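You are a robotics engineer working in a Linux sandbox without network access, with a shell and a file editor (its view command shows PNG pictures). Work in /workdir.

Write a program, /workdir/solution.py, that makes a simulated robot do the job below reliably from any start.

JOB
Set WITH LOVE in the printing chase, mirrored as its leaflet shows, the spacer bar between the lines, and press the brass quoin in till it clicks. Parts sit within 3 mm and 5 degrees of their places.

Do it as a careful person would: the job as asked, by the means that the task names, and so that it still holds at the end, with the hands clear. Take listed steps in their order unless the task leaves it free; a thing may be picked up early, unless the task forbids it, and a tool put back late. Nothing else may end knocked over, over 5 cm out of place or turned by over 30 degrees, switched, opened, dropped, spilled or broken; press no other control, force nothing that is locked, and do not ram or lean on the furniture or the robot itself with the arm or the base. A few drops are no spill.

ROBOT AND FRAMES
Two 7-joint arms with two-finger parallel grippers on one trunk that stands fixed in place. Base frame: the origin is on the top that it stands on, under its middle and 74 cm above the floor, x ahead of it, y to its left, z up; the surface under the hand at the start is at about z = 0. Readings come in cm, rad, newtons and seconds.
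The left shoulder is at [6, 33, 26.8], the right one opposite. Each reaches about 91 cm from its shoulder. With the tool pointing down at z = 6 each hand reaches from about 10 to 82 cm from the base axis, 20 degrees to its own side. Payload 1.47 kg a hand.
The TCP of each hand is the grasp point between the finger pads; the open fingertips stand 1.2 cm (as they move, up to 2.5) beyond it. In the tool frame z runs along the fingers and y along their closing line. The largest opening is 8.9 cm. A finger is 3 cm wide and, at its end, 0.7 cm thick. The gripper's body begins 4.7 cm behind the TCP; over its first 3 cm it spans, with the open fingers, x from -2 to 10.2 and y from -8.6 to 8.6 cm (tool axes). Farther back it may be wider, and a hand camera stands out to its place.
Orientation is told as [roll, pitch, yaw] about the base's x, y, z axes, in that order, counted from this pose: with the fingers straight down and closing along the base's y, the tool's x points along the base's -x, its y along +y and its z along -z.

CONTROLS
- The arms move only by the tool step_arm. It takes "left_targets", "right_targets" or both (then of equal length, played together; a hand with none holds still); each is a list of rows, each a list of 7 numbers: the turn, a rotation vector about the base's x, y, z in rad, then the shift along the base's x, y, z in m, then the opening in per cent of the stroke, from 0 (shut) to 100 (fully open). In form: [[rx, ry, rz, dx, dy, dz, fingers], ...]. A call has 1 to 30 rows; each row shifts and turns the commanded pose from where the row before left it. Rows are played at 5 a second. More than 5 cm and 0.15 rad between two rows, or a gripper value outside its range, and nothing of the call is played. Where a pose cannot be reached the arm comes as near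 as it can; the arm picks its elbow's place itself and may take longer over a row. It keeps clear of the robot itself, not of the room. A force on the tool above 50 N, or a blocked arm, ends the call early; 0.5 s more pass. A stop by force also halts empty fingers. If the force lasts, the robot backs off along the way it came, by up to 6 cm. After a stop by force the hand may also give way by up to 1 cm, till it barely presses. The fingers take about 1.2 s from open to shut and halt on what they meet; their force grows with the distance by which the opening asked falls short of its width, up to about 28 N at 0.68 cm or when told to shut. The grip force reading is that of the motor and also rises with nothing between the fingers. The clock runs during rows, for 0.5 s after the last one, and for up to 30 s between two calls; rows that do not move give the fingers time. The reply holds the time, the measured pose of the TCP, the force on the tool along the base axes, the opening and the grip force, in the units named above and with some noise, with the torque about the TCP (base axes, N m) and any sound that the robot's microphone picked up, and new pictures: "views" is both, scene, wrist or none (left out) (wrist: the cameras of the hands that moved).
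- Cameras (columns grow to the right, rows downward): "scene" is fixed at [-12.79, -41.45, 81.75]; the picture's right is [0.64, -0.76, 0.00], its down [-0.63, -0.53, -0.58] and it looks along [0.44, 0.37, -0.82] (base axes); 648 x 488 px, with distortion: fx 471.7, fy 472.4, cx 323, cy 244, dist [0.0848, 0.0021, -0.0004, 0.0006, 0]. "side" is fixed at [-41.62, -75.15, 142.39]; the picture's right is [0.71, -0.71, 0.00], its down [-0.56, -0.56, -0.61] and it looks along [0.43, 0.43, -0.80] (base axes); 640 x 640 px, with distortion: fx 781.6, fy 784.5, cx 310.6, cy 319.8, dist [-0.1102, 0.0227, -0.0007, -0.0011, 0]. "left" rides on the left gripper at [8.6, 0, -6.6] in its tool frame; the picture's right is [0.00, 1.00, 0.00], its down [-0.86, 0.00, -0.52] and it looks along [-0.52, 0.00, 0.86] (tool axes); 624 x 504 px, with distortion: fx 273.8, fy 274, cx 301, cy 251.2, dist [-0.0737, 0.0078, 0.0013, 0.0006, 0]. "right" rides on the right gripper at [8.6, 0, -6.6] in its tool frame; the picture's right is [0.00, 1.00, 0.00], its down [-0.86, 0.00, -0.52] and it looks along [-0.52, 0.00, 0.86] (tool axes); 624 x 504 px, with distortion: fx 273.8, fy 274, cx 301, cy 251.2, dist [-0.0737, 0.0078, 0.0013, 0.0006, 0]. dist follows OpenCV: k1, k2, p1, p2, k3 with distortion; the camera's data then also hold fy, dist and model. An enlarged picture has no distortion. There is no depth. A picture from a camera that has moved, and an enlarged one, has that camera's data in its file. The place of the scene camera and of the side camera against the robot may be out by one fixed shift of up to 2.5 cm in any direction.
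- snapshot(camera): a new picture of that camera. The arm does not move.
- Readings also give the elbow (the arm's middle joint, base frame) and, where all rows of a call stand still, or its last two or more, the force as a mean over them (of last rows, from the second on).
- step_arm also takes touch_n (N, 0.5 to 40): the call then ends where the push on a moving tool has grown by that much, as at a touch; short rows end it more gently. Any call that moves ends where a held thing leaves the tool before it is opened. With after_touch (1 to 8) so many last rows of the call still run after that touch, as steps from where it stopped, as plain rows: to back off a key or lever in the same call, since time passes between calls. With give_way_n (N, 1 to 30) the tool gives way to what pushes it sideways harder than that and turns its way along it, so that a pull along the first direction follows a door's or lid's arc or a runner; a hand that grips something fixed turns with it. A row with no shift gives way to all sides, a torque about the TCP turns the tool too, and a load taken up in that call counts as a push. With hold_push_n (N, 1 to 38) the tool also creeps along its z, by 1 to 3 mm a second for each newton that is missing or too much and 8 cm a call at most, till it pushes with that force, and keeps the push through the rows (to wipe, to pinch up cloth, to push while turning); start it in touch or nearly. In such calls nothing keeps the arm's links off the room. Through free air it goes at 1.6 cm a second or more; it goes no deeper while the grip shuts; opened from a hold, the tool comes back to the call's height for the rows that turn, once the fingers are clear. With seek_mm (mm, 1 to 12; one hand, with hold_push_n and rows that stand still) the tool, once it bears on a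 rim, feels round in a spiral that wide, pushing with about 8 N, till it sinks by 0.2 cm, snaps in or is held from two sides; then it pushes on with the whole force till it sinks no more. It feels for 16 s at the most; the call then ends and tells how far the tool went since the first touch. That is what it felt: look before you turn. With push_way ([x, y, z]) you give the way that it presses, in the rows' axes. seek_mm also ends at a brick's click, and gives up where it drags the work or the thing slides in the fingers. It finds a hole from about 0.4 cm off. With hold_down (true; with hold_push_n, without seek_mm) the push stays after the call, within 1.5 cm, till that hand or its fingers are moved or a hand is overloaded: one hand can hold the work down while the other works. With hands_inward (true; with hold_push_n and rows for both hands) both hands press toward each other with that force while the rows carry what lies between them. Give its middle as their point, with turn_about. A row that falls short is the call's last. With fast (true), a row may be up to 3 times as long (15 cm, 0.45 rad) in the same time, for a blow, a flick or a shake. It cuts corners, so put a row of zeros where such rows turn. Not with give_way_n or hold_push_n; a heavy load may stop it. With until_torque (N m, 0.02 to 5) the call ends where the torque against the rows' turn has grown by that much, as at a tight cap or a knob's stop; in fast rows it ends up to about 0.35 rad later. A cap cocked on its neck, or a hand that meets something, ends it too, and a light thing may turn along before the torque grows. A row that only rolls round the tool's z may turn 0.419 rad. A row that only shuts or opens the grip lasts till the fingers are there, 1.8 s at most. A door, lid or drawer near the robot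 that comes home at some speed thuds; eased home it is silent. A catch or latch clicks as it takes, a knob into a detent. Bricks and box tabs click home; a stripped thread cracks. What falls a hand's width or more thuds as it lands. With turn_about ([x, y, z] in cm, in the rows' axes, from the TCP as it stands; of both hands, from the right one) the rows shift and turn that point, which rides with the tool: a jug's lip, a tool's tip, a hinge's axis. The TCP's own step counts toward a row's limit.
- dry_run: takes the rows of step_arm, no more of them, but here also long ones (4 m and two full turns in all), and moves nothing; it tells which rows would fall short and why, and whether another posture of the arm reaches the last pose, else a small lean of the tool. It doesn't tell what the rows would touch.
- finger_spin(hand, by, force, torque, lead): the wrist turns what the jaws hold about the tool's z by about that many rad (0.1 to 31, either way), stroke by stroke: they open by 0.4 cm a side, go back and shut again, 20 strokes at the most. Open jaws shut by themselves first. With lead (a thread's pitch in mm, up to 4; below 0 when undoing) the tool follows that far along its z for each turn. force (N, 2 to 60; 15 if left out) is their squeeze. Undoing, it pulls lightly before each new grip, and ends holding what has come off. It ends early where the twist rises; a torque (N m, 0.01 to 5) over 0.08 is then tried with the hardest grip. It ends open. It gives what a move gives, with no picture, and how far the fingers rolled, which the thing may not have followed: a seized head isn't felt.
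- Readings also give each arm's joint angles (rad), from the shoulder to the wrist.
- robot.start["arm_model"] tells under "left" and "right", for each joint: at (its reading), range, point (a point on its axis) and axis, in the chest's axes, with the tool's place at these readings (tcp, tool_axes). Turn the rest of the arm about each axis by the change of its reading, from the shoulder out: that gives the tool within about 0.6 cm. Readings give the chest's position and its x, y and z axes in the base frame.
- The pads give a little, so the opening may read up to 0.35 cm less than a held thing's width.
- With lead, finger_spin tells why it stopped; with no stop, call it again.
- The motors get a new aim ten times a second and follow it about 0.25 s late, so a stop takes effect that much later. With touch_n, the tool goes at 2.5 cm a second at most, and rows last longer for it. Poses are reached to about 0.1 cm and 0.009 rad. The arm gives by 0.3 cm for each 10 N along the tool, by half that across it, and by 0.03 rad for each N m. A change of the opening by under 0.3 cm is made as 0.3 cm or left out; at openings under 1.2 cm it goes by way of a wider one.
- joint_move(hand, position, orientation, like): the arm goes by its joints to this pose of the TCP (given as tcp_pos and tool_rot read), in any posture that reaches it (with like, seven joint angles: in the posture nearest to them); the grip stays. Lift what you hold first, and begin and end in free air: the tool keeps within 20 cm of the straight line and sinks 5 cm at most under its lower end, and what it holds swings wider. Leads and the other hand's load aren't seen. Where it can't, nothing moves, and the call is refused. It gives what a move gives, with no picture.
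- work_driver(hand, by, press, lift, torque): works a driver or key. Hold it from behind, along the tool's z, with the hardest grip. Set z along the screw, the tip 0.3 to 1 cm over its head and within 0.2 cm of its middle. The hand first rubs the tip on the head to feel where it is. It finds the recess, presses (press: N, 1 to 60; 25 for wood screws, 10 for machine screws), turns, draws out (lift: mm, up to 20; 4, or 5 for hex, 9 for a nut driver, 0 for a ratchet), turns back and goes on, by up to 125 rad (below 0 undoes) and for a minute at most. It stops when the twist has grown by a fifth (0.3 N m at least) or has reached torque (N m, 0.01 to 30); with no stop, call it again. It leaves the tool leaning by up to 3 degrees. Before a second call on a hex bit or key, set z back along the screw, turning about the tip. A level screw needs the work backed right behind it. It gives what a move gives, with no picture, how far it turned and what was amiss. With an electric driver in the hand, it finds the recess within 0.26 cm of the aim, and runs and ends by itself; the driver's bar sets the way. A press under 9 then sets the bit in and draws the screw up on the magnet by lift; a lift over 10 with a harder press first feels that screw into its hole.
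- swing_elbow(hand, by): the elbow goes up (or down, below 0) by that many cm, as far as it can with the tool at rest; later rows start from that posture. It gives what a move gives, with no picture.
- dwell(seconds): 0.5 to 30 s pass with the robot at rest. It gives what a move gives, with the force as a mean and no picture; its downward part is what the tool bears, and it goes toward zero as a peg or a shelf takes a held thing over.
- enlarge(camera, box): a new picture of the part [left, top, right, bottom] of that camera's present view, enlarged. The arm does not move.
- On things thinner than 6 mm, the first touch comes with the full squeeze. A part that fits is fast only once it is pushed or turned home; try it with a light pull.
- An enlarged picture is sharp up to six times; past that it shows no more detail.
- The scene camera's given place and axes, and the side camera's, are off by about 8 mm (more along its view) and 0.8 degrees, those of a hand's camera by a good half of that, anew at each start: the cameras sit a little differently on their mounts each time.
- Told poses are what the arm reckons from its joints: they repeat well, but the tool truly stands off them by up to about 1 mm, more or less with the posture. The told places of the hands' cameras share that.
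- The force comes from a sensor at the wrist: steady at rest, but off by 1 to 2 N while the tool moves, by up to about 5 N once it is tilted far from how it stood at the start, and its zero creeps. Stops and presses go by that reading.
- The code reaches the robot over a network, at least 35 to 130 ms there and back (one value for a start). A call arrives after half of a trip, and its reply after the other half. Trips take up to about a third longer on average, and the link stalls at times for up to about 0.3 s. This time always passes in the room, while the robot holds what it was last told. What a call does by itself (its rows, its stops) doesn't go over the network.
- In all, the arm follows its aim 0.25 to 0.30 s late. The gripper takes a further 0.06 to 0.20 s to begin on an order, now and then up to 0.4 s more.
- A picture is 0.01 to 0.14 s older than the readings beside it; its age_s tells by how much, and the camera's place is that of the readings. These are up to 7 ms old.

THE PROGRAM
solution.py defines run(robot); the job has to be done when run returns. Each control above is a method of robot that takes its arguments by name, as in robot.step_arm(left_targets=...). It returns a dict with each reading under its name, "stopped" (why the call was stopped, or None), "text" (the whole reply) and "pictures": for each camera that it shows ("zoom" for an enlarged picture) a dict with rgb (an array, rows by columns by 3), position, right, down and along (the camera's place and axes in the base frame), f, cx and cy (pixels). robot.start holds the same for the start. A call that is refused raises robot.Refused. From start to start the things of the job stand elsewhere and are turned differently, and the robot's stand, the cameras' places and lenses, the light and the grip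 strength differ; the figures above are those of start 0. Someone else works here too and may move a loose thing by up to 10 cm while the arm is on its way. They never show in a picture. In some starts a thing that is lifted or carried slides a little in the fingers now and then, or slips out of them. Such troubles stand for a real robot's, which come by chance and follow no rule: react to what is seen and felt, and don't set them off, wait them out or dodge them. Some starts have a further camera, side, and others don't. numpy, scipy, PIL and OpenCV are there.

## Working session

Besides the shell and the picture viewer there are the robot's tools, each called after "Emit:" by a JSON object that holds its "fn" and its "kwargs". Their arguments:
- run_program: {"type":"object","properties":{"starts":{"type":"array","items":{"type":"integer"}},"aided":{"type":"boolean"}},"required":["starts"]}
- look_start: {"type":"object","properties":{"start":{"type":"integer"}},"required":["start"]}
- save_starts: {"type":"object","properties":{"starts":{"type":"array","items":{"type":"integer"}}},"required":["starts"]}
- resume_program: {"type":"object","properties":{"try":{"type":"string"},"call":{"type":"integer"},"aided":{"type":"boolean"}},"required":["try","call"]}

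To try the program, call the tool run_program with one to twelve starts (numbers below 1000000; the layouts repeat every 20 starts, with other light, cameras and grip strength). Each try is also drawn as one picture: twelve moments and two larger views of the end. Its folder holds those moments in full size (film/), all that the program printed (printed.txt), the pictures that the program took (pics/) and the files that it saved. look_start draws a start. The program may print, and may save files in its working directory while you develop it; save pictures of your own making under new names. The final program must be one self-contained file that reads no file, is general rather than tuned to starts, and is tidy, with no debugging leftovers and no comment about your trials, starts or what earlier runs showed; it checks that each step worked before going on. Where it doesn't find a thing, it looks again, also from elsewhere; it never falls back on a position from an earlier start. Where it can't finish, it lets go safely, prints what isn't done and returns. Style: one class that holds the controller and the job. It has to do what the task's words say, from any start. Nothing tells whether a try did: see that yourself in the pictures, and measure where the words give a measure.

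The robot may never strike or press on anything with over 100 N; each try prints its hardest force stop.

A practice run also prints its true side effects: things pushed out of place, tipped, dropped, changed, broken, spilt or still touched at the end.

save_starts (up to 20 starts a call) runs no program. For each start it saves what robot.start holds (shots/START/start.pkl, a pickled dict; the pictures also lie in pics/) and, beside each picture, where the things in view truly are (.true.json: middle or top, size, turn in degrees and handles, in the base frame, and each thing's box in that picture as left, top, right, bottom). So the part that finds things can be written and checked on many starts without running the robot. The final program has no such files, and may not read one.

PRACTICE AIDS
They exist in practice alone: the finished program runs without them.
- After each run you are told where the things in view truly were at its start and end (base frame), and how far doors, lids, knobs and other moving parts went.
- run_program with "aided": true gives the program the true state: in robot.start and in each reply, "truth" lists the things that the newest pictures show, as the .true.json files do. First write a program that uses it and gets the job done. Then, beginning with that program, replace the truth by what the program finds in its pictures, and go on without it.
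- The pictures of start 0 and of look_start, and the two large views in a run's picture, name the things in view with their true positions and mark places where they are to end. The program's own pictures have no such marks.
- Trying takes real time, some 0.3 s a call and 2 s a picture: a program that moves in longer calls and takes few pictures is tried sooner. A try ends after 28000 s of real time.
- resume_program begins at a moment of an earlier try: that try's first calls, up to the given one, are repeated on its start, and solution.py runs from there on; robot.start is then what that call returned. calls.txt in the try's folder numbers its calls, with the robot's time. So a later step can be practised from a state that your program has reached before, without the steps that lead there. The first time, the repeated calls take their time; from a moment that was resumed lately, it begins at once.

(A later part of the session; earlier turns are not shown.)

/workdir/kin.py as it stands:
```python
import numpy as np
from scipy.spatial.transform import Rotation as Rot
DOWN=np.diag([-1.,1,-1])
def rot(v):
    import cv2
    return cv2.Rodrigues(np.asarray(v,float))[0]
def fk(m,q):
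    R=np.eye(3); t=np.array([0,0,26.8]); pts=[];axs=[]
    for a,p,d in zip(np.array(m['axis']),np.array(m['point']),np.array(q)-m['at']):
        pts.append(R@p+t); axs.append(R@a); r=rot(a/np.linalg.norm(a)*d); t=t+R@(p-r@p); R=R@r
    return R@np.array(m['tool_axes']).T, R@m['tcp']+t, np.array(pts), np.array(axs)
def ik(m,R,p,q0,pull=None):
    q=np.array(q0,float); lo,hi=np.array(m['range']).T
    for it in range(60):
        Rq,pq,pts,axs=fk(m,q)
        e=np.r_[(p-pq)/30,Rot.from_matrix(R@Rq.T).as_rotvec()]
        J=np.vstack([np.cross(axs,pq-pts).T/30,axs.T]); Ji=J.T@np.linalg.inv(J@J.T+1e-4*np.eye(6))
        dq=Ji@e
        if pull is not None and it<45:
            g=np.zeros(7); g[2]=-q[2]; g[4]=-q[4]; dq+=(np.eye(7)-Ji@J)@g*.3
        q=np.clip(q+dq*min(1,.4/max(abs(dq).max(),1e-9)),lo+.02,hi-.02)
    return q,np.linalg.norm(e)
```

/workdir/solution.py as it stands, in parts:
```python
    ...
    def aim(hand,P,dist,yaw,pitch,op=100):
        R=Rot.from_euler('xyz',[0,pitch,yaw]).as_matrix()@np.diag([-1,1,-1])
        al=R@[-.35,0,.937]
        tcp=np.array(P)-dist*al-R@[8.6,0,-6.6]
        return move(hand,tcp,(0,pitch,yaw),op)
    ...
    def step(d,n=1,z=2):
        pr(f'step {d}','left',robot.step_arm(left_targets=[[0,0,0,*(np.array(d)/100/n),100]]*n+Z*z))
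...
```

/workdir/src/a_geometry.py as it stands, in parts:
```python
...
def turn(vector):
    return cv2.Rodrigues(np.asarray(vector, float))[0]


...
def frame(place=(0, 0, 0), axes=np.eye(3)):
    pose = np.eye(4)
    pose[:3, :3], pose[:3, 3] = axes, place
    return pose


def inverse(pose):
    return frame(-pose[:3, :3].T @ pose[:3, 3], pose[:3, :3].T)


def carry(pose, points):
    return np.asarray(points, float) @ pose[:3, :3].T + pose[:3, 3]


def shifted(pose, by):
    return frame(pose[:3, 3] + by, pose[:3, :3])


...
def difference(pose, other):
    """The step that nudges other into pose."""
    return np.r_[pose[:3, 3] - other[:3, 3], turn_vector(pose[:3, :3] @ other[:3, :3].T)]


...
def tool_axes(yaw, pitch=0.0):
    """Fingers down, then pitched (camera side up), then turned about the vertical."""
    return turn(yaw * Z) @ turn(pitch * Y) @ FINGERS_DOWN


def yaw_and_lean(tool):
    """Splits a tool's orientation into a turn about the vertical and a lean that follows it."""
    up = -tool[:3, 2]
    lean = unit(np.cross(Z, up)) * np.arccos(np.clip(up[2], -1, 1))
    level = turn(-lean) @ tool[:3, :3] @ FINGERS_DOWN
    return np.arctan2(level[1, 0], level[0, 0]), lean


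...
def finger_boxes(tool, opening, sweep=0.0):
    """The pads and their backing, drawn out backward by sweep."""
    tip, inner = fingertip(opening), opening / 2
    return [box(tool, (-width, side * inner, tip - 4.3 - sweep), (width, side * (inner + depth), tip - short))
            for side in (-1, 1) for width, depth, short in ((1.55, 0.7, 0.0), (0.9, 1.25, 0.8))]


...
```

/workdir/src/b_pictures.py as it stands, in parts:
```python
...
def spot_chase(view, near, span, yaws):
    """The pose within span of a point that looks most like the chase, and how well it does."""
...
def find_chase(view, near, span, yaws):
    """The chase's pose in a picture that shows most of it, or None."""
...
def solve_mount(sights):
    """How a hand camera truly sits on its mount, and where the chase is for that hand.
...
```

View /workdir/v/a.png

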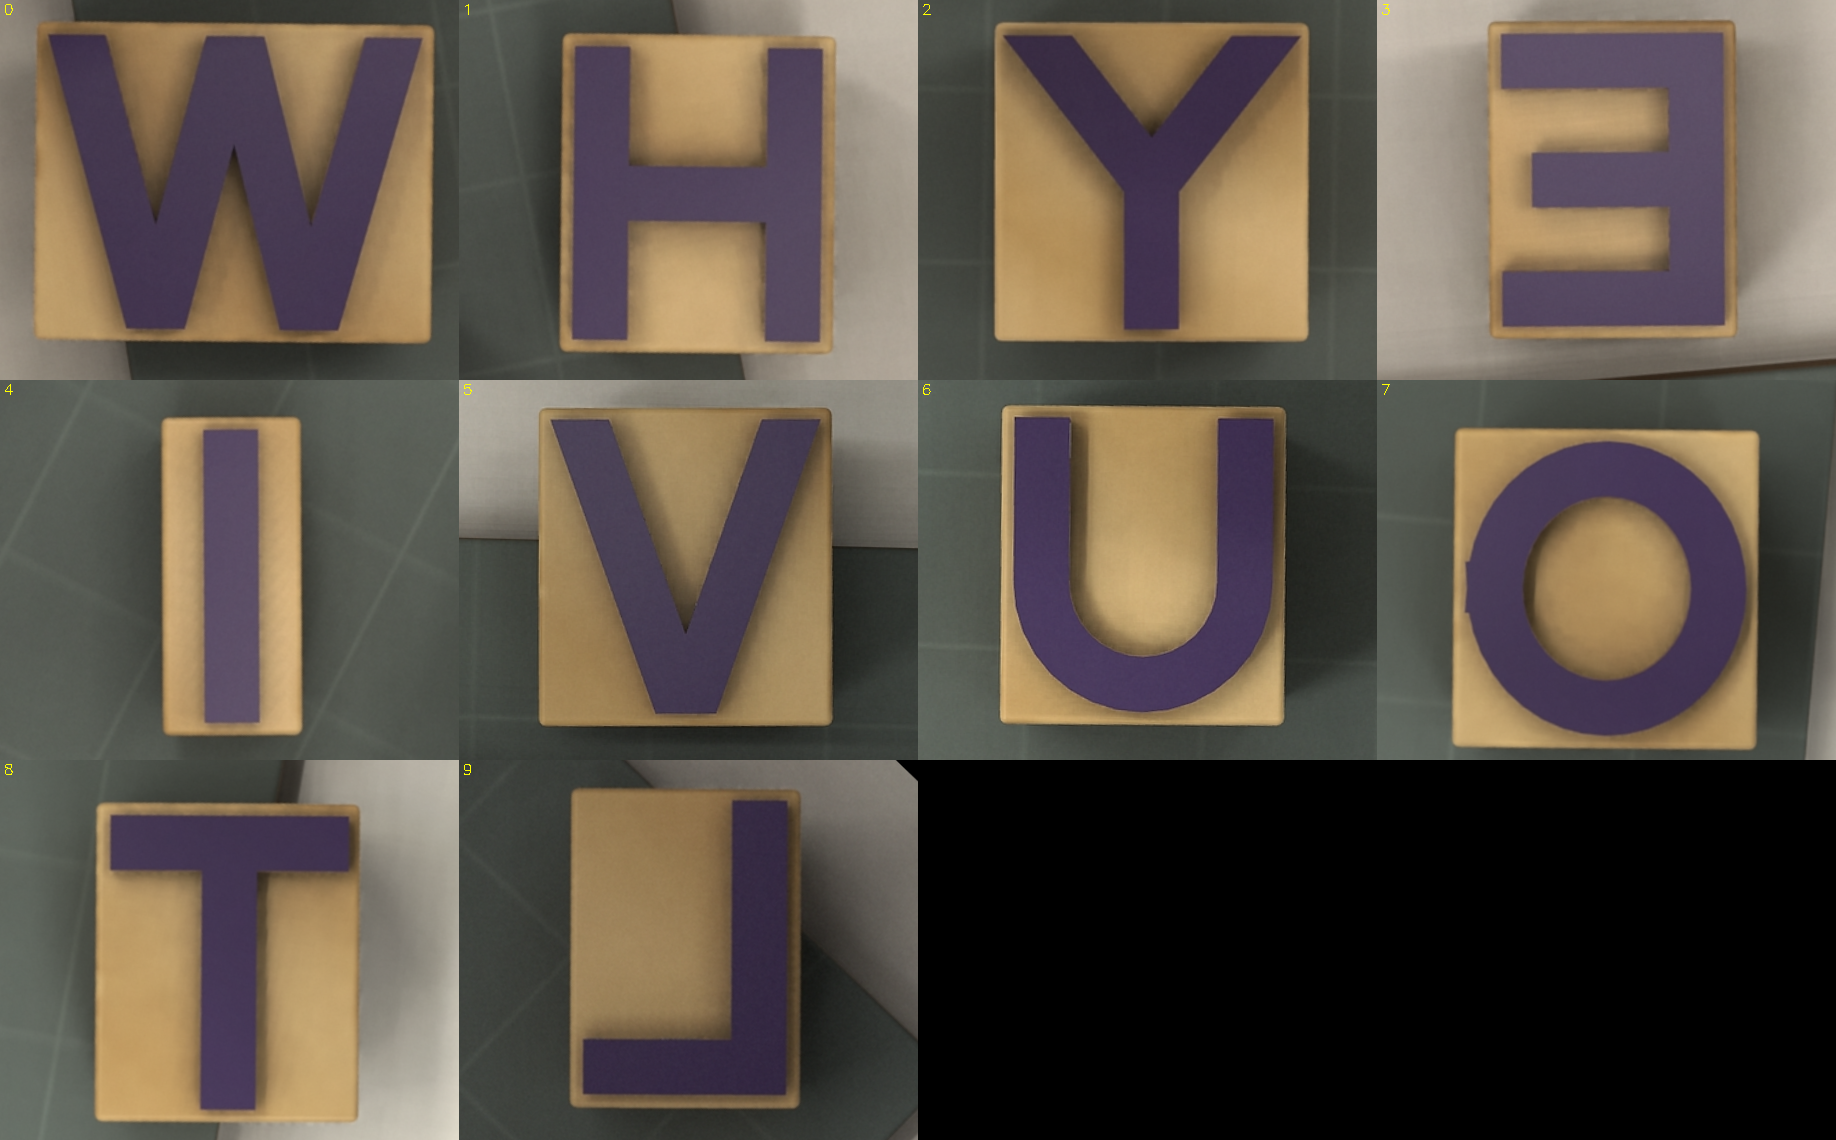

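```bash
cd /workdir; cat > src/e_robot.py <<'EOF'


class Typesetter:
    """The controller and the job."""

    def __init__(self, robot):
        self.robot = robot
        self.now = robot.start
        self.aim = {hand: self.tool(hand) for hand in SIDE}
        self.jaws = {hand: STROKE for hand in SIDE}
        self.mount = {hand: np.eye(4) for hand in SIDE}
        self.shoulder = {hand: np.add(robot.start["arm_model"][hand]["point"][0], robot.start["chest position"])
                         for hand in SIDE}
        self.chase_for = {}
        self.chase = None
        self.leaflet = []
        self.parts = []
        self.active = None

    # ------------------------------------------------------------ moving

    def tool(self, hand):
        axes = Rotation.from_euler("xyz", self.now[f"{hand}_tool_rot"]).as_matrix()
        return frame(self.now[f"{hand}_tcp_pos"], axes @ FINGERS_DOWN)

    def bearing(self, hand, pose):
        way = pose[:3, 3] - self.shoulder[hand]
        return np.arctan2(way[1], way[0])

    def wrist_angle(self, hand, pose):
        """About what the last joint reads at this pose with the elbow up."""
        return SIDE[hand] * (yaw_and_lean(pose)[0] - self.bearing(hand, pose)) % (2 * np.pi) - np.pi

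    def path(self, hand, goals, pace, swing=0.14):
        """Poses at most pace and swing apart, turning the way round that the wrist allows."""
        poses, wrist = [self.aim[hand]], self.now[f"{hand}_joint angles"][6]
        for goal in goals:
            start = poses[-1]
            (yaw, lean), (end_yaw, end_lean) = yaw_and_lean(start), yaw_and_lean(goal)
            spin, sweep = ((angle + np.pi) % (2 * np.pi) - np.pi for angle in (
                end_yaw - yaw, self.bearing(hand, goal) - self.bearing(hand, start)))
            wrist += SIDE[hand] * (spin - sweep)
            if abs(wrist) > np.pi and abs(spin) + abs(sweep) > 0.3:
                spin -= SIDE[hand] * np.sign(wrist) * 2 * np.pi
                wrist -= np.sign(wrist) * 2 * np.pi
            way = goal[:3, 3] - start[:3, 3]
            count = int(max(np.linalg.norm(way) / pace, (abs(spin) + np.linalg.norm(end_lean - lean)) / swing)) + 1
            poses += [frame(start[:3, 3] + share * way, turn(lean + share * (end_lean - lean)) @ tool_axes(yaw + share * spin))
                      for share in np.arange(1, count + 1) / count]
        return poses

    def rows(self, hand, poses):
        steps = [difference(after, before) for before, after in zip(poses, poses[1:])]
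        return [[*step[3:].tolist(), *(step[:3] / 100).tolist(), 100 * self.jaws[hand] / STROKE] for step in steps]

    def reaches(self, hand, goals):
        """Whether the arm can follow these goals from where it stands."""
        rows = self.rows(hand, self.path(hand, goals, 100.0, 1.2))
        try:
            return "fall short" not in self.robot.dry_run(**{f"{hand}_targets": rows})["text"]
        except self.robot.Refused:
            return False

    def move(self, hand, *goals, pace=4.0, **options):
        """Goes through the goals; False if the arm was stopped or fell short."""
        poses = self.path(hand, goals, pace)
        poses += poses[-1:] * (1 if options else 2)
        for first in range(0, len(poses) - 1, 30):
            piece = poses[first:first + 31]
            self.now = self.robot.step_arm(**{f"{hand}_targets": self.rows(hand, piece)}, **options)
            miss = difference(piece[-1], self.tool(hand))
            if self.now["stopped"] or np.linalg.norm(miss[:3]) > 1.0 or np.linalg.norm(miss[3:]) > 0.06:
                self.aim[hand] = self.tool(hand)
                return False
            self.aim[hand] = piece[-1]
        return True

    def set_jaws(self, hand, opening):
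        self.jaws[hand] = float(np.clip(opening, 0, STROKE))
        self.now = self.robot.step_arm(**{f"{hand}_targets": self.rows(hand, [self.aim[hand]] * 4)})
        return self.now[f"{hand}_opening"]

    def lift(self, hand, height):
        return self.move(hand, shifted(self.aim[hand], max(0.0, height - self.aim[hand][2, 3]) * Z))

    def park(self, hand):
        """Takes a hand out to its own side and sets its elbow upright."""
        side = SIDE[hand]
        goal = frame((34, side * 55, 25), tool_axes(side * 2.8))
        self.lift(hand, 14)
        at = self.aim[hand]
        self.move(hand, frame((min(at[0, 3], 34), at[1, 3], max(at[2, 3], 25)), at[:3, :3]), goal)
        if np.abs(self.now[f"{hand}_joint angles"])[[2, 4]].max() > 0.3 or not np.allclose(self.aim[hand], goal):
            like = [-side * self.bearing(hand, goal), -0.3, 0, 2.3, 0, 1.2, self.wrist_angle(hand, goal)]
            try:
                self.now = self.robot.joint_move(hand=hand, position=goal[:3, 3].tolist(),
                                                 orientation=[0, 0, side * 2.8], like=[float(q) for q in like])
                self.aim[hand] = self.tool(hand)
            except self.robot.Refused:
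                print(f"The {hand} arm keeps its posture.")
        if self.active == hand:
            self.active = None

    def use(self, hand):
        """Only one hand is over the board at a time."""
        if self.active not in (None, hand):
            self.park(self.active)
        self.active = hand

    # ------------------------------------------------------------ looking

    def look(self, hand, point=None, radius=None):
        """A sharp picture from a hand's camera: of all it sees, or of a ball round a point."""
        lens = self.robot.start["pictures"][hand]
        size = np.array(lens["rgb"].shape[1::-1])
        low, high = np.zeros(2), size
        if point is not None:
            local = carry(inverse(self.tool(hand) @ frame(CAMERA_PLACE, CAMERA_AXES) @ self.mount[hand]), point)
            flat = local[:2] / max(local[2], 1.0)
            bend = np.polyval([lens["dist"][1], lens["dist"][0], 1], flat @ flat) if "dist" in lens else 1.0
            half = size / size[1] * lens["f"] * radius / max(local[2], 1.0) * np.sqrt(1 + flat @ flat)
            half = np.clip(half, size / 12, size / 2)
            middle = np.clip(flat * bend * lens["f"] + (lens["cx"], lens["cy"]), half, size - half)
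            low, high = middle - half, middle + half
        shot = self.robot.enlarge(camera=hand, box=[int(round(edge)) for edge in (*low, *high)])["pictures"]["zoom"]
        told = frame(shot["position"], Rotation.from_matrix(np.c_[shot["right"], shot["down"], shot["along"]]).as_matrix())
        tool = self.tool(hand)
        return Record(hand=hand, rgb=shot["rgb"], f=shot["f"], centre=np.array([shot["cx"], shot["cy"]]), told=told,
                      pose=told @ self.mount[hand], tool=tool,
                      fingers=finger_boxes(tool, self.now[f"{hand}_opening"] - 0.2)
                      + finger_boxes(tool, self.now[f"{hand}_opening"] + 0.3))

    def vantage(self, point, yaw, distance, slant):
        """The tool's pose whose camera sees a point, slant off the vertical, clear of the fingers."""
        axes = tool_axes(yaw, 0.36 - slant)
        return frame(point - axes @ (CAMERA_PLACE + distance * np.array([-0.35, 0, 0.937])), axes)

    def locate_chase(self):
        for hand, x, y in (("left", 28, 5), ("left", 28, 25), ("right", 28, -15)):
            self.use(hand)
            self.move(hand, self.vantage(np.array([x, y, 0]), SIDE[hand] * np.pi / 2, 37, 0.05))
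            rough, _ = spot_chase(self.look(hand), np.array([x, y]), 18, np.radians(np.arange(-180, 180, 5)))
            yaws = np.arctan2(rough[1, 0], rough[0, 0]) + np.radians(np.arange(-4, 5, 2))
            self.chase = find_chase(self.look(hand, rough[:3, 3] + RIM_Z * Z, 12), rough[:3, 3], 2, yaws)
            if self.chase is not None:
                return
        raise RuntimeError("the chase was not found")

    def calibrate(self, hand):
        """Finds how the hand's camera sits, by looking at the chase from all round."""
        self.use(hand)
        middle, heading = self.chase[:3, 3] * (1, 1, 0), np.arctan2(self.chase[1, 0], self.chase[0, 0])
        sights = []
        for height in (15, 19):
            for yaw, aside in ((1.6, -5), (1.6, 5), (0.4, 0), (1.6, 0), (2.9, 0), (4.2, 0)):
                self.move(hand, frame(middle + (aside, 0, height), tool_axes(SIDE[hand] * yaw, 0.1)))
                view = self.look(hand, middle + RIM_Z * Z, 10)
                seen = find_chase(view, middle, 2, [heading])
                if seen is not None:
                    sights.append((view.told, inverse(view.pose) @ seen))
            if len(sights) >= 5:
                self.mount[hand], self.chase_for[hand], misfit = solve_mount(sights)
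                if misfit < 1.5:
                    self.chase = self.chase_for[hand]
                    return
        raise RuntimeError(f"the {hand} camera could not be calibrated")
EOF
cat > devlog.py <<'EOF'

# ---- development logging
import pickle as _pk, time as _tm, traceback as _tb
_LOG=[]
_look=Typesetter.look
def _logged(self,hand,point=None,radius=None):
    v=_look(self,hand,point,radius)
    import inspect
    d={k:x for k,x in vars(v).items() if k!='rgb'}; d['by']=[f.function for f in inspect.stack(0)[1:4]]; d['point']=point; d['t']=self.now['time_s']
    d['jpg']=cv2.imencode('.jpg',v.rgb,[cv2.IMWRITE_JPEG_QUALITY,97,cv2.IMWRITE_JPEG_SAMPLING_FACTOR,cv2.IMWRITE_JPEG_SAMPLING_FACTOR_444])[1]
    d['parts']=[(p.name,p.pose.copy()) for p in self.parts]; d['chase']=self.chase; d['leaflet']=self.leaflet; d['white']=getattr(self,'white',{}).get(hand)
    _LOG.append(d); v.n=len(_LOG)-1
    return v
Typesetter.look=_logged
def _dump(extra=None):
    _pk.dump((_LOG,extra),open('log.pkl','wb'))
np.set_printoptions(suppress=True,precision=2,linewidth=170)
EOF
cat > dev_collect.py <<'EOF'
def run(robot):
    s=Typesetter(robot)
    truth={}
    try:
        s.park('right'); s.park('left'); s.locate_chase(); print('chase',s.chase[:3,3])
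        for hand in SIDE:
            s.calibrate(hand); print(hand,s.now['time_s'],difference(s.mount[hand],np.eye(4))*[1,1,1,57,57,57],s.chase[:3,3],np.degrees(np.arctan2(s.chase[1,0],s.chase[0,0])),s.now[hand+'_joint angles'])
            c=s.chase[:3,3]
            if hand=='left':
                for dy in (9,-7):
                    s.move(hand,frame(c+(-2,dy,21),tool_axes(0.15,-0.25))); s.look(hand,c+(26,0,8),24)
            done=set()
            for dy in (4,30) if hand=='left' else (-10,-30):
                s.move(hand,s.vantage(c+(-2,dy,0),SIDE[hand]*np.pi/2,35,0.05)); s.look(hand)
                th=robot.snapshot(camera=hand)['truth']
                for t in th:
                    if 'size' in t: truth[t['name']]=t
                    if ('wooden' in t['name'] or 'quoin' in t['name'] or 'spacer' in t['name']) and abs(t['centre'][1]-c[1]-dy)<17:
                        s.look(hand,np.array(t['centre']),4 if 'wooden' in t['name'] else 7); _LOG[-1]['truth']=t
            print(s.now['time_s'],s.now[hand+'_joint angles'])
    except Exception: _tb.print_exc()
    _dump(truth); print(' '*3000)
EOF
cat > build.sh <<'EOF'
#!/bin/bash
cd /workdir; cat src/*.py "$@" > solution.py; python3 -m py_compile solution.py
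EOF
chmod +x build.sh; ./build.sh devlog.py dev_collect.py
```

```text
(no output)
```

Emit:
{"fn": "run_program", "kwargs": {"starts": [7,4], "aided": true}}

```text
start 7: the program ran to its end; ended at 96 s after 71 calls; force stops 0; side effects: none; picture: runs/006_start7/film.png
truly, at the start (base frame, cm): wooden w letter middle [33.6, 34.5, 1.8], turned 115.0 degrees; wooden i letter middle [45.8, -15.0, 1.2], turned -64.0 degrees; wooden t letter middle [28.5, -34.0, 1.2], turned -53.0 degrees; wooden h letter middle [23.4, 23.9, 1.8], turned -163.0 degrees; wooden l letter middle [11.9, -21.2, 1.2], turned 150.0 degrees; wooden o letter middle [16.7, 7.7, 1.2], turned -117.0 degrees; wooden v letter middle [33.2, -25.0, 1.8], turned 4.0 degrees; wooden e letter middle [46.3, 16.6, 1.3], turned -3.0 degrees; brown spacer bar middle [40.0, -19.0, 1.3], turned -90.0 degrees; brass spring quoin middle [40.0, 25.0, 1.6], turned 0.0 degrees; greeting leaflet middle [59.2, 0.6, 13.3], turned -89.0 degrees; iron printing chase middle [30.0, 3.0, 1.5], turned -90.0 degrees; type project board middle [32.0, 3.0, 0.3], turned -90.0 degrees; wooden u letter middle [25.0, -19.3, 1.8], turned -88.0 degrees; tea towel middle [39.5, -68.6, 1.6], its own corners [[37.0, -61.3, 0.1], [26.7, -70.9, 0.1], [51.2, -73.9, 0.4], [44.3, -57.1, 0.2]], 28% lying open; wooden y letter middle [25.0, 32.1, 1.8], turned -89.0 degrees
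truly, at the end (base frame, cm): wooden w letter middle [33.6, 34.5, 1.8], turned 115.0 degrees; wooden i letter middle [45.8, -15.0, 1.2], turned -64.0 degrees; wooden t letter middle [28.5, -34.0, 1.2], turned -53.0 degrees; wooden h letter middle [23.4, 23.9, 1.8], turned -163.0 degrees; wooden l letter middle [11.9, -21.2, 1.2], turned 150.0 degrees; wooden o letter middle [16.7, 7.7, 1.2], turned -117.0 degrees; wooden v letter middle [33.2, -25.0, 1.8], turned 4.0 degrees; wooden e letter middle [46.3, 16.6, 1.3], turned -3.0 degrees; brown spacer bar middle [40.0, -19.0, 1.3], turned -90.0 degrees; brass spring quoin middle [40.0, 25.0, 1.6], turned 0.0 degrees; wooden u letter middle [25.0, -19.3, 1.8], turned -88.0 degrees; wooden y letter middle [25.0, 32.1, 1.8], turned -89.0 degrees; sealed card blank case middle [59.0, 76.0, 4.7], turned -93.0 degrees; iron printing chase middle [30.0, 3.0, 1.5], turned -90.0 degrees; type project board middle [32.0, 3.0, 0.3], turned -90.0 degrees

start 4: the program ran to its end; ended at 88 s after 70 calls; force stops 0; side effects: none; picture: runs/006_start4/film.png
truly, at the start (base frame, cm): wooden w letter middle [33.8, 28.2, 1.8], turned -57.0 degrees; wooden i letter middle [47.9, 3.8, 1.2], turned 136.0 degrees; wooden t letter middle [45.2, -21.6, 1.5], turned 137.0 degrees; wooden h letter middle [38.7, 40.9, 1.2], turned 63.0 degrees; wooden l letter middle [13.8, -24.5, 1.2], turned 107.0 degrees; wooden o letter middle [18.8, 21.8, 1.5], turned -171.0 degrees; wooden v letter middle [22.8, -9.9, 1.8], turned 1.0 degrees; wooden e letter middle [45.8, 11.2, 1.5], turned -59.0 degrees; brown spacer bar middle [40.0, -19.0, 1.3], turned -90.0 degrees; brass spring quoin middle [41.7, 24.0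, 1.3], turned -167.0 degrees; greeting leaflet middle [61.5, -0.1, 13.3], turned -90.0 degrees; type project board middle [32.0, 3.0, 0.3], turned -90.0 degrees; iron printing chase middle [30.0, 3.0, 1.5], turned -90.0 degrees; wooden u letter middle [25.0, -19.3, 1.8], turned -88.0 degrees; wooden y letter middle [25.0, 32.1, 1.8], turned -89.0 degrees
truly, at the end (base frame, cm): wooden w letter middle [33.8, 28.2, 1.8], turned -57.0 degrees; wooden i letter middle [47.9, 3.8, 1.2], turned 136.0 degrees; wooden t letter middle [45.2, -21.6, 1.5], turned 137.0 degrees; wooden h letter middle [38.7, 40.9, 1.2], turned 63.0 degrees; wooden l letter middle [13.8, -24.5, 1.2], turned 107.0 degrees; wooden o letter middle [18.8, 21.8, 1.5], turned -171.0 degrees; wooden v letter middle [22.8, -9.9, 1.8], turned 1.0 degrees; wooden e letter middle [45.8, 11.2, 1.5], turned -59.0 degrees; brown spacer bar middle [40.0, -19.0, 1.3], turned -90.0 degrees; brass spring quoin middle [41.7, 24.0, 1.3], turned -167.0 degrees; wooden u letter middle [25.0, -19.3, 1.8], turned -88.0 degrees; wooden y letter middle [25.0, 32.1, 1.8], turned -89.0 degrees; sealed card blank case middle [59.0, 76.0, 4.7], turned -93.0 degrees; iron printing chase middle [30.0, 3.0, 1.5], turned -90.0 degrees; type project board middle [32.0, 3.0, 0.3], turned -90.0 degrees
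```

```bash
cd /workdir; ls runs; cat runs/00[67]*/printed.txt | cut -c1-200
```

```text
002_start0
003_start0
004_start10
005_start5
006_start4
006_start7
chase [29.86  2.79  0.06]
left 38.9 [ 0.2   0.21  0.18  0.11 -0.25 -0.08] [29.86  3.07  0.  ] -89.68550638016444 [-0.531, -0.81, 1.346, 2.375, 0.761, 1.157, 1.389]
55.6 [0.019, -0.89, -0.377, 2.625, 0.009, 1.44, -1.789]
right 79.2 [-0.13  0.32 -0.18 -0.32 -0.19 -0.17] [30.04  2.99  0.  ] -89.96315667009699 [-0.654, -0.782, 1.499, 2.21, 0.761, 1.168, 1.487]
87.4 [0.028, -0.932, -0.201, 2.679, 0.148, 1.415, -1.689]
                                                                                                                                                                                                        
chase [30.43  2.98 -0.16]
left 40.6 [ 0.35  0.05 -0.05 -0.16 -0.03  0.07] [30.07  3.1   0.  ] -89.84970228299434 [-0.391, -0.473, 1.269, 2.405, 0.436, 0.97, 1.628]
58.5 [0.194, -0.953, -0.499, 2.621, -0.093, 1.447, -1.667]
right 85.3 [-0.06  0.04  0.38 -0.06 -0.18  0.01] [30.01  2.96  0.  ] -90.00342827703463 [-0.668, -0.784, 1.503, 2.197, 0.761, 1.178, 1.489]
94.4 [0.038, -0.937, -0.213, 2.674, 0.14, 1.422, -1.682]
                                                                                                                                                                                                        
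```

```bash
cd /workdir && ls -la && wc -l src/*.py && cat src/a_geometry.py
```

```text
total 124
drwxr-xr-x  9 agent agent  4096 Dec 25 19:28 .
drwxr-xr-x 22 root  root   4096 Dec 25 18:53 ..
drwxr-xr-x  2 agent agent  4096 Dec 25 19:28 __pycache__
-rwxr-xr-x  1 agent agent    92 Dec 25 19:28 build.sh
-rw-r--r--  1 agent agent   820 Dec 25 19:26 cal.pkl
-rw-r--r--  1 agent agent  1007 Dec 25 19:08 cal0_left.pkl
-rw-r--r--  1 agent agent   719 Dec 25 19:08 cal0_right.pkl
-rw-r--r--  1 agent agent  1272 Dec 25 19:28 dev_collect.py
-rw-r--r--  1 agent agent   866 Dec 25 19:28 devlog.py
-rw-r--r--  1 agent agent  4103 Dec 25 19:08 fitchase.py
-rw-r--r--  1 agent agent   928 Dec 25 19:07 geo.py
-rw-r--r--  1 agent agent  1038 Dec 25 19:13 kin.py
-rw-r--r--  1 agent agent   703 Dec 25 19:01 mont.py
-rw-r--r--  1 agent agent   558 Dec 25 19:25 off.py
drwxr-xr-x  2 agent agent  4096 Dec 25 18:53 pics
drwxr-xr-x  8 agent agent  4096 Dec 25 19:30 runs
drwxr-xr-x 22 agent agent  4096 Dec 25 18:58 shots
-rw-r--r--  1 agent agent   695 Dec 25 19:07 show.py
-rw-r--r--  1 agent agent 27288 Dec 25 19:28 solution.py
drwxr-xr-x  2 agent agent  4096 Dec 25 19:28 src
drwxr-xr-x  3 agent agent  4096 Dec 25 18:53 start0
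-rw-r--r--  1 agent agent   884 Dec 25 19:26 t1.py
-rw-r--r--  1 agent agent  1402 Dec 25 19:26 t2.py
drwxr-xr-x  2 agent agent  4096 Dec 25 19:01 v
  168 src/a_geometry.py
  200 src/b_pictures.py
  166 src/e_robot.py
  534 total
"""Sets WITH LOVE in the printing chase and locks it with the quoin.

Lengths are in cm, angles in rad, poses are 4 x 4 matrices. The chase's frame has x to the
right and y away from its name plate, with z measured from the table. A part's frame sits in
its middle and is parallel to the chase's when the part is in its place.
"""
from itertools import product
from types import SimpleNamespace as Record

import cv2
import numpy as np
from scipy.ndimage import gaussian_filter1d
from scipy.optimize import least_squares
from scipy.spatial.transform import Rotation

X, Y, Z = np.eye(3)
SIDE = {"left": 1, "right": -1}

# The chase and the board under it: half sizes and heights.
WELL = np.array([6.225, 4.1])
RIM = np.array([7.8, 5.68])
BED = np.array([9.0, 6.4])
BOARD = np.array([33.0, 12.0])
BOARD_MIDDLE = np.array([0.0, 2.0])
BOARD_Z, BED_Z, RIM_Z = 0.6, 1.3, 2.4
NAME_PLATE = (-2.52, 2.52, -5.45, -4.44)
BRASS_STRIP = (-6.04, -4.94, -3.52, 3.52)

# The gripper, in the tool's frame.
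STROKE = 8.89
FINGERS_DOWN = np.diag([-1.0, 1.0, -1.0])
CAMERA_PLACE = np.array([8.6, 0.0, -6.6])
CAMERA_AXES = np.array([[0, 1, 0], [-0.8556, 0, -0.5176], [-0.5176, 0, 0.8556]]).T


def turn(vector):
    return cv2.Rodrigues(np.asarray(vector, float))[0]


def turn_vector(matrix):
    return Rotation.from_matrix(matrix[:3, :3]).as_rotvec()


def frame(place=(0, 0, 0), axes=np.eye(3)):
    pose = np.eye(4)
    pose[:3, :3], pose[:3, 3] = axes, place
    return pose


def inverse(pose):
    return frame(-pose[:3, :3].T @ pose[:3, 3], pose[:3, :3].T)


def carry(pose, points):
    return np.asarray(points, float) @ pose[:3, :3].T + pose[:3, 3]


def shifted(pose, by):
    return frame(pose[:3, 3] + by, pose[:3, :3])


def nudged(pose, step):
    """The pose shifted by step[:3] and turned about its own origin by step[3:]."""
    return frame(pose[:3, 3] + step[:3], turn(step[3:]) @ pose[:3, :3])


def difference(pose, other):
    """The step that nudges other into pose."""
    return np.r_[pose[:3, 3] - other[:3, 3], turn_vector(pose[:3, :3] @ other[:3, :3].T)]


def unit(vectors):
    return vectors / np.maximum(np.linalg.norm(vectors, axis=-1, keepdims=True), 1e-9)


def tool_axes(yaw, pitch=0.0):
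    """Fingers down, then pitched (camera side up), then turned about the vertical."""
    return turn(yaw * Z) @ turn(pitch * Y) @ FINGERS_DOWN


def yaw_and_lean(tool):
    """Splits a tool's orientation into a turn about the vertical and a lean that follows it."""
    up = -tool[:3, 2]
    lean = unit(np.cross(Z, up)) * np.arccos(np.clip(up[2], -1, 1))
    level = turn(-lean) @ tool[:3, :3] @ FINGERS_DOWN
    return np.arctan2(level[1, 0], level[0, 0]), lean


def box(pose, low, high):
    low, high = np.asarray(low, float), np.asarray(high, float)
    return pose @ frame((low + high) / 2), np.abs(high - low) / 2


def corners(solid):
    pose, half = solid
    return carry(pose, np.array(list(product((-1, 1), repeat=3))) * half)


def clearance(boxes, others):
    """The least gap between two lists of boxes, by their separating axes; below 0 they overlap."""
    if not boxes or not others:
        return np.inf
    (a, half_a), (b, half_b) = (map(np.array, zip(*group)) for group in (boxes, others))
    shape = (len(a), len(b), 3, 3)
    axes_a = np.broadcast_to(a[:, None, :3, :3].swapaxes(2, 3), shape)
    axes_b = np.broadcast_to(b[None, :, :3, :3].swapaxes(2, 3), shape)
    crossed = np.cross(axes_a[:, :, :, None], axes_b[:, :, None]).reshape(*shape[:2], 9, 3)
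    axes = unit(np.concatenate([axes_a, axes_b, crossed], axis=2))
    apart = np.abs(axes @ (b[None, :, :3, 3] - a[:, None, :3, 3])[..., None])[..., 0]
    apart -= (np.abs(axes @ axes_a.swapaxes(2, 3)) * half_a[:, None, None]).sum(-1)
    apart -= (np.abs(axes @ axes_b.swapaxes(2, 3)) * half_b[None, :, None]).sum(-1)
    apart[np.linalg.norm(axes, axis=-1) < 0.5] = -np.inf
    return apart.max(-1).min()


def fingertip(opening):
    """How far the fingertips stand beyond the TCP; the fingers swing on 5.5 cm links."""
    return np.sqrt(5.5 ** 2 - (3.55 - (STROKE - opening) / 2) ** 2) - 3.0


def finger_boxes(tool, opening, sweep=0.0):
    """The pads and their backing, drawn out backward by sweep."""
    tip, inner = fingertip(opening), opening / 2
    return [box(tool, (-width, side * inner, tip - 4.3 - sweep), (width, side * (inner + depth), tip - short))
            for side in (-1, 1) for width, depth, short in ((1.55, 0.7, 0.0), (0.9, 1.25, 0.8))]


def hand_boxes(tool, opening, sweep=0.0):
    """The knuckles, the gripper's body, the wrist and the camera, drawn out backward by sweep."""
    tip, span = fingertip(opening), opening / 2 + 4.3
    shapes = [((-2.0, -5.4, -13.0), (2.0, 5.4, -4.7)), ((-5.6, -4.6, -26.0), (4.6, 4.6, -7.7)),
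              ((7.0, -1.7, -9.0), (10.4, 1.7, -4.7)), ((3.0, -1.2, -16.0), (10.0, 1.2, -8.0)),
              ((-1.7, -span, -8.0), (1.7, span, tip - 4.2))]
    return [box(tool, np.array(low) - sweep * Z, high) for low, high in shapes]


def chase_boxes(chase):
    """The bed and the four walls."""
    (well_x, well_y), (rim_x, rim_y) = WELL, RIM
    walls = [box(chase, (-rim_x, s * well_y, BED_Z), (rim_x, s * rim_y, RIM_Z)) for s in (-1, 1)]
    walls += [box(chase, (s * well_x, -rim_y, BED_Z), (s * rim_x, rim_y, RIM_Z)) for s in (-1, 1)]
    return [box(chase, (*-BED, BOARD_Z), (*BED, BED_Z))] + walls


def rectangle(left, right, near, far):
    return np.array([(left, near), (right, near), (right, far), (left, far)], float)


def centred(half):
    return rectangle(-half[0], half[0], -half[1], half[1])


def raised(outline, height):
    return np.c_[outline, np.full(len(outline), height)]


def along_outline(outline, spacing, margin):
    """Points along a counter-clockwise outline, with its direction and outward normal at each."""
    points, ways = [], []
    for start, end in zip(outline, np.roll(outline, -1, axis=0)):
        length = np.linalg.norm(end - start)
        count = max(1, round((length - 2 * margin) / spacing))
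        keep = min(margin / length, 0.5)
        shares = keep + (1 - 2 * keep) * (np.arange(count) + 0.5) / count
        points.append(start + shares[:, None] * (end - start))
        ways.append(np.tile((end - start) / length, (count, 1)))
    ways = raised(np.vstack(ways), 0.0)
    return np.vstack(points), ways, np.cross(ways, Z)
```

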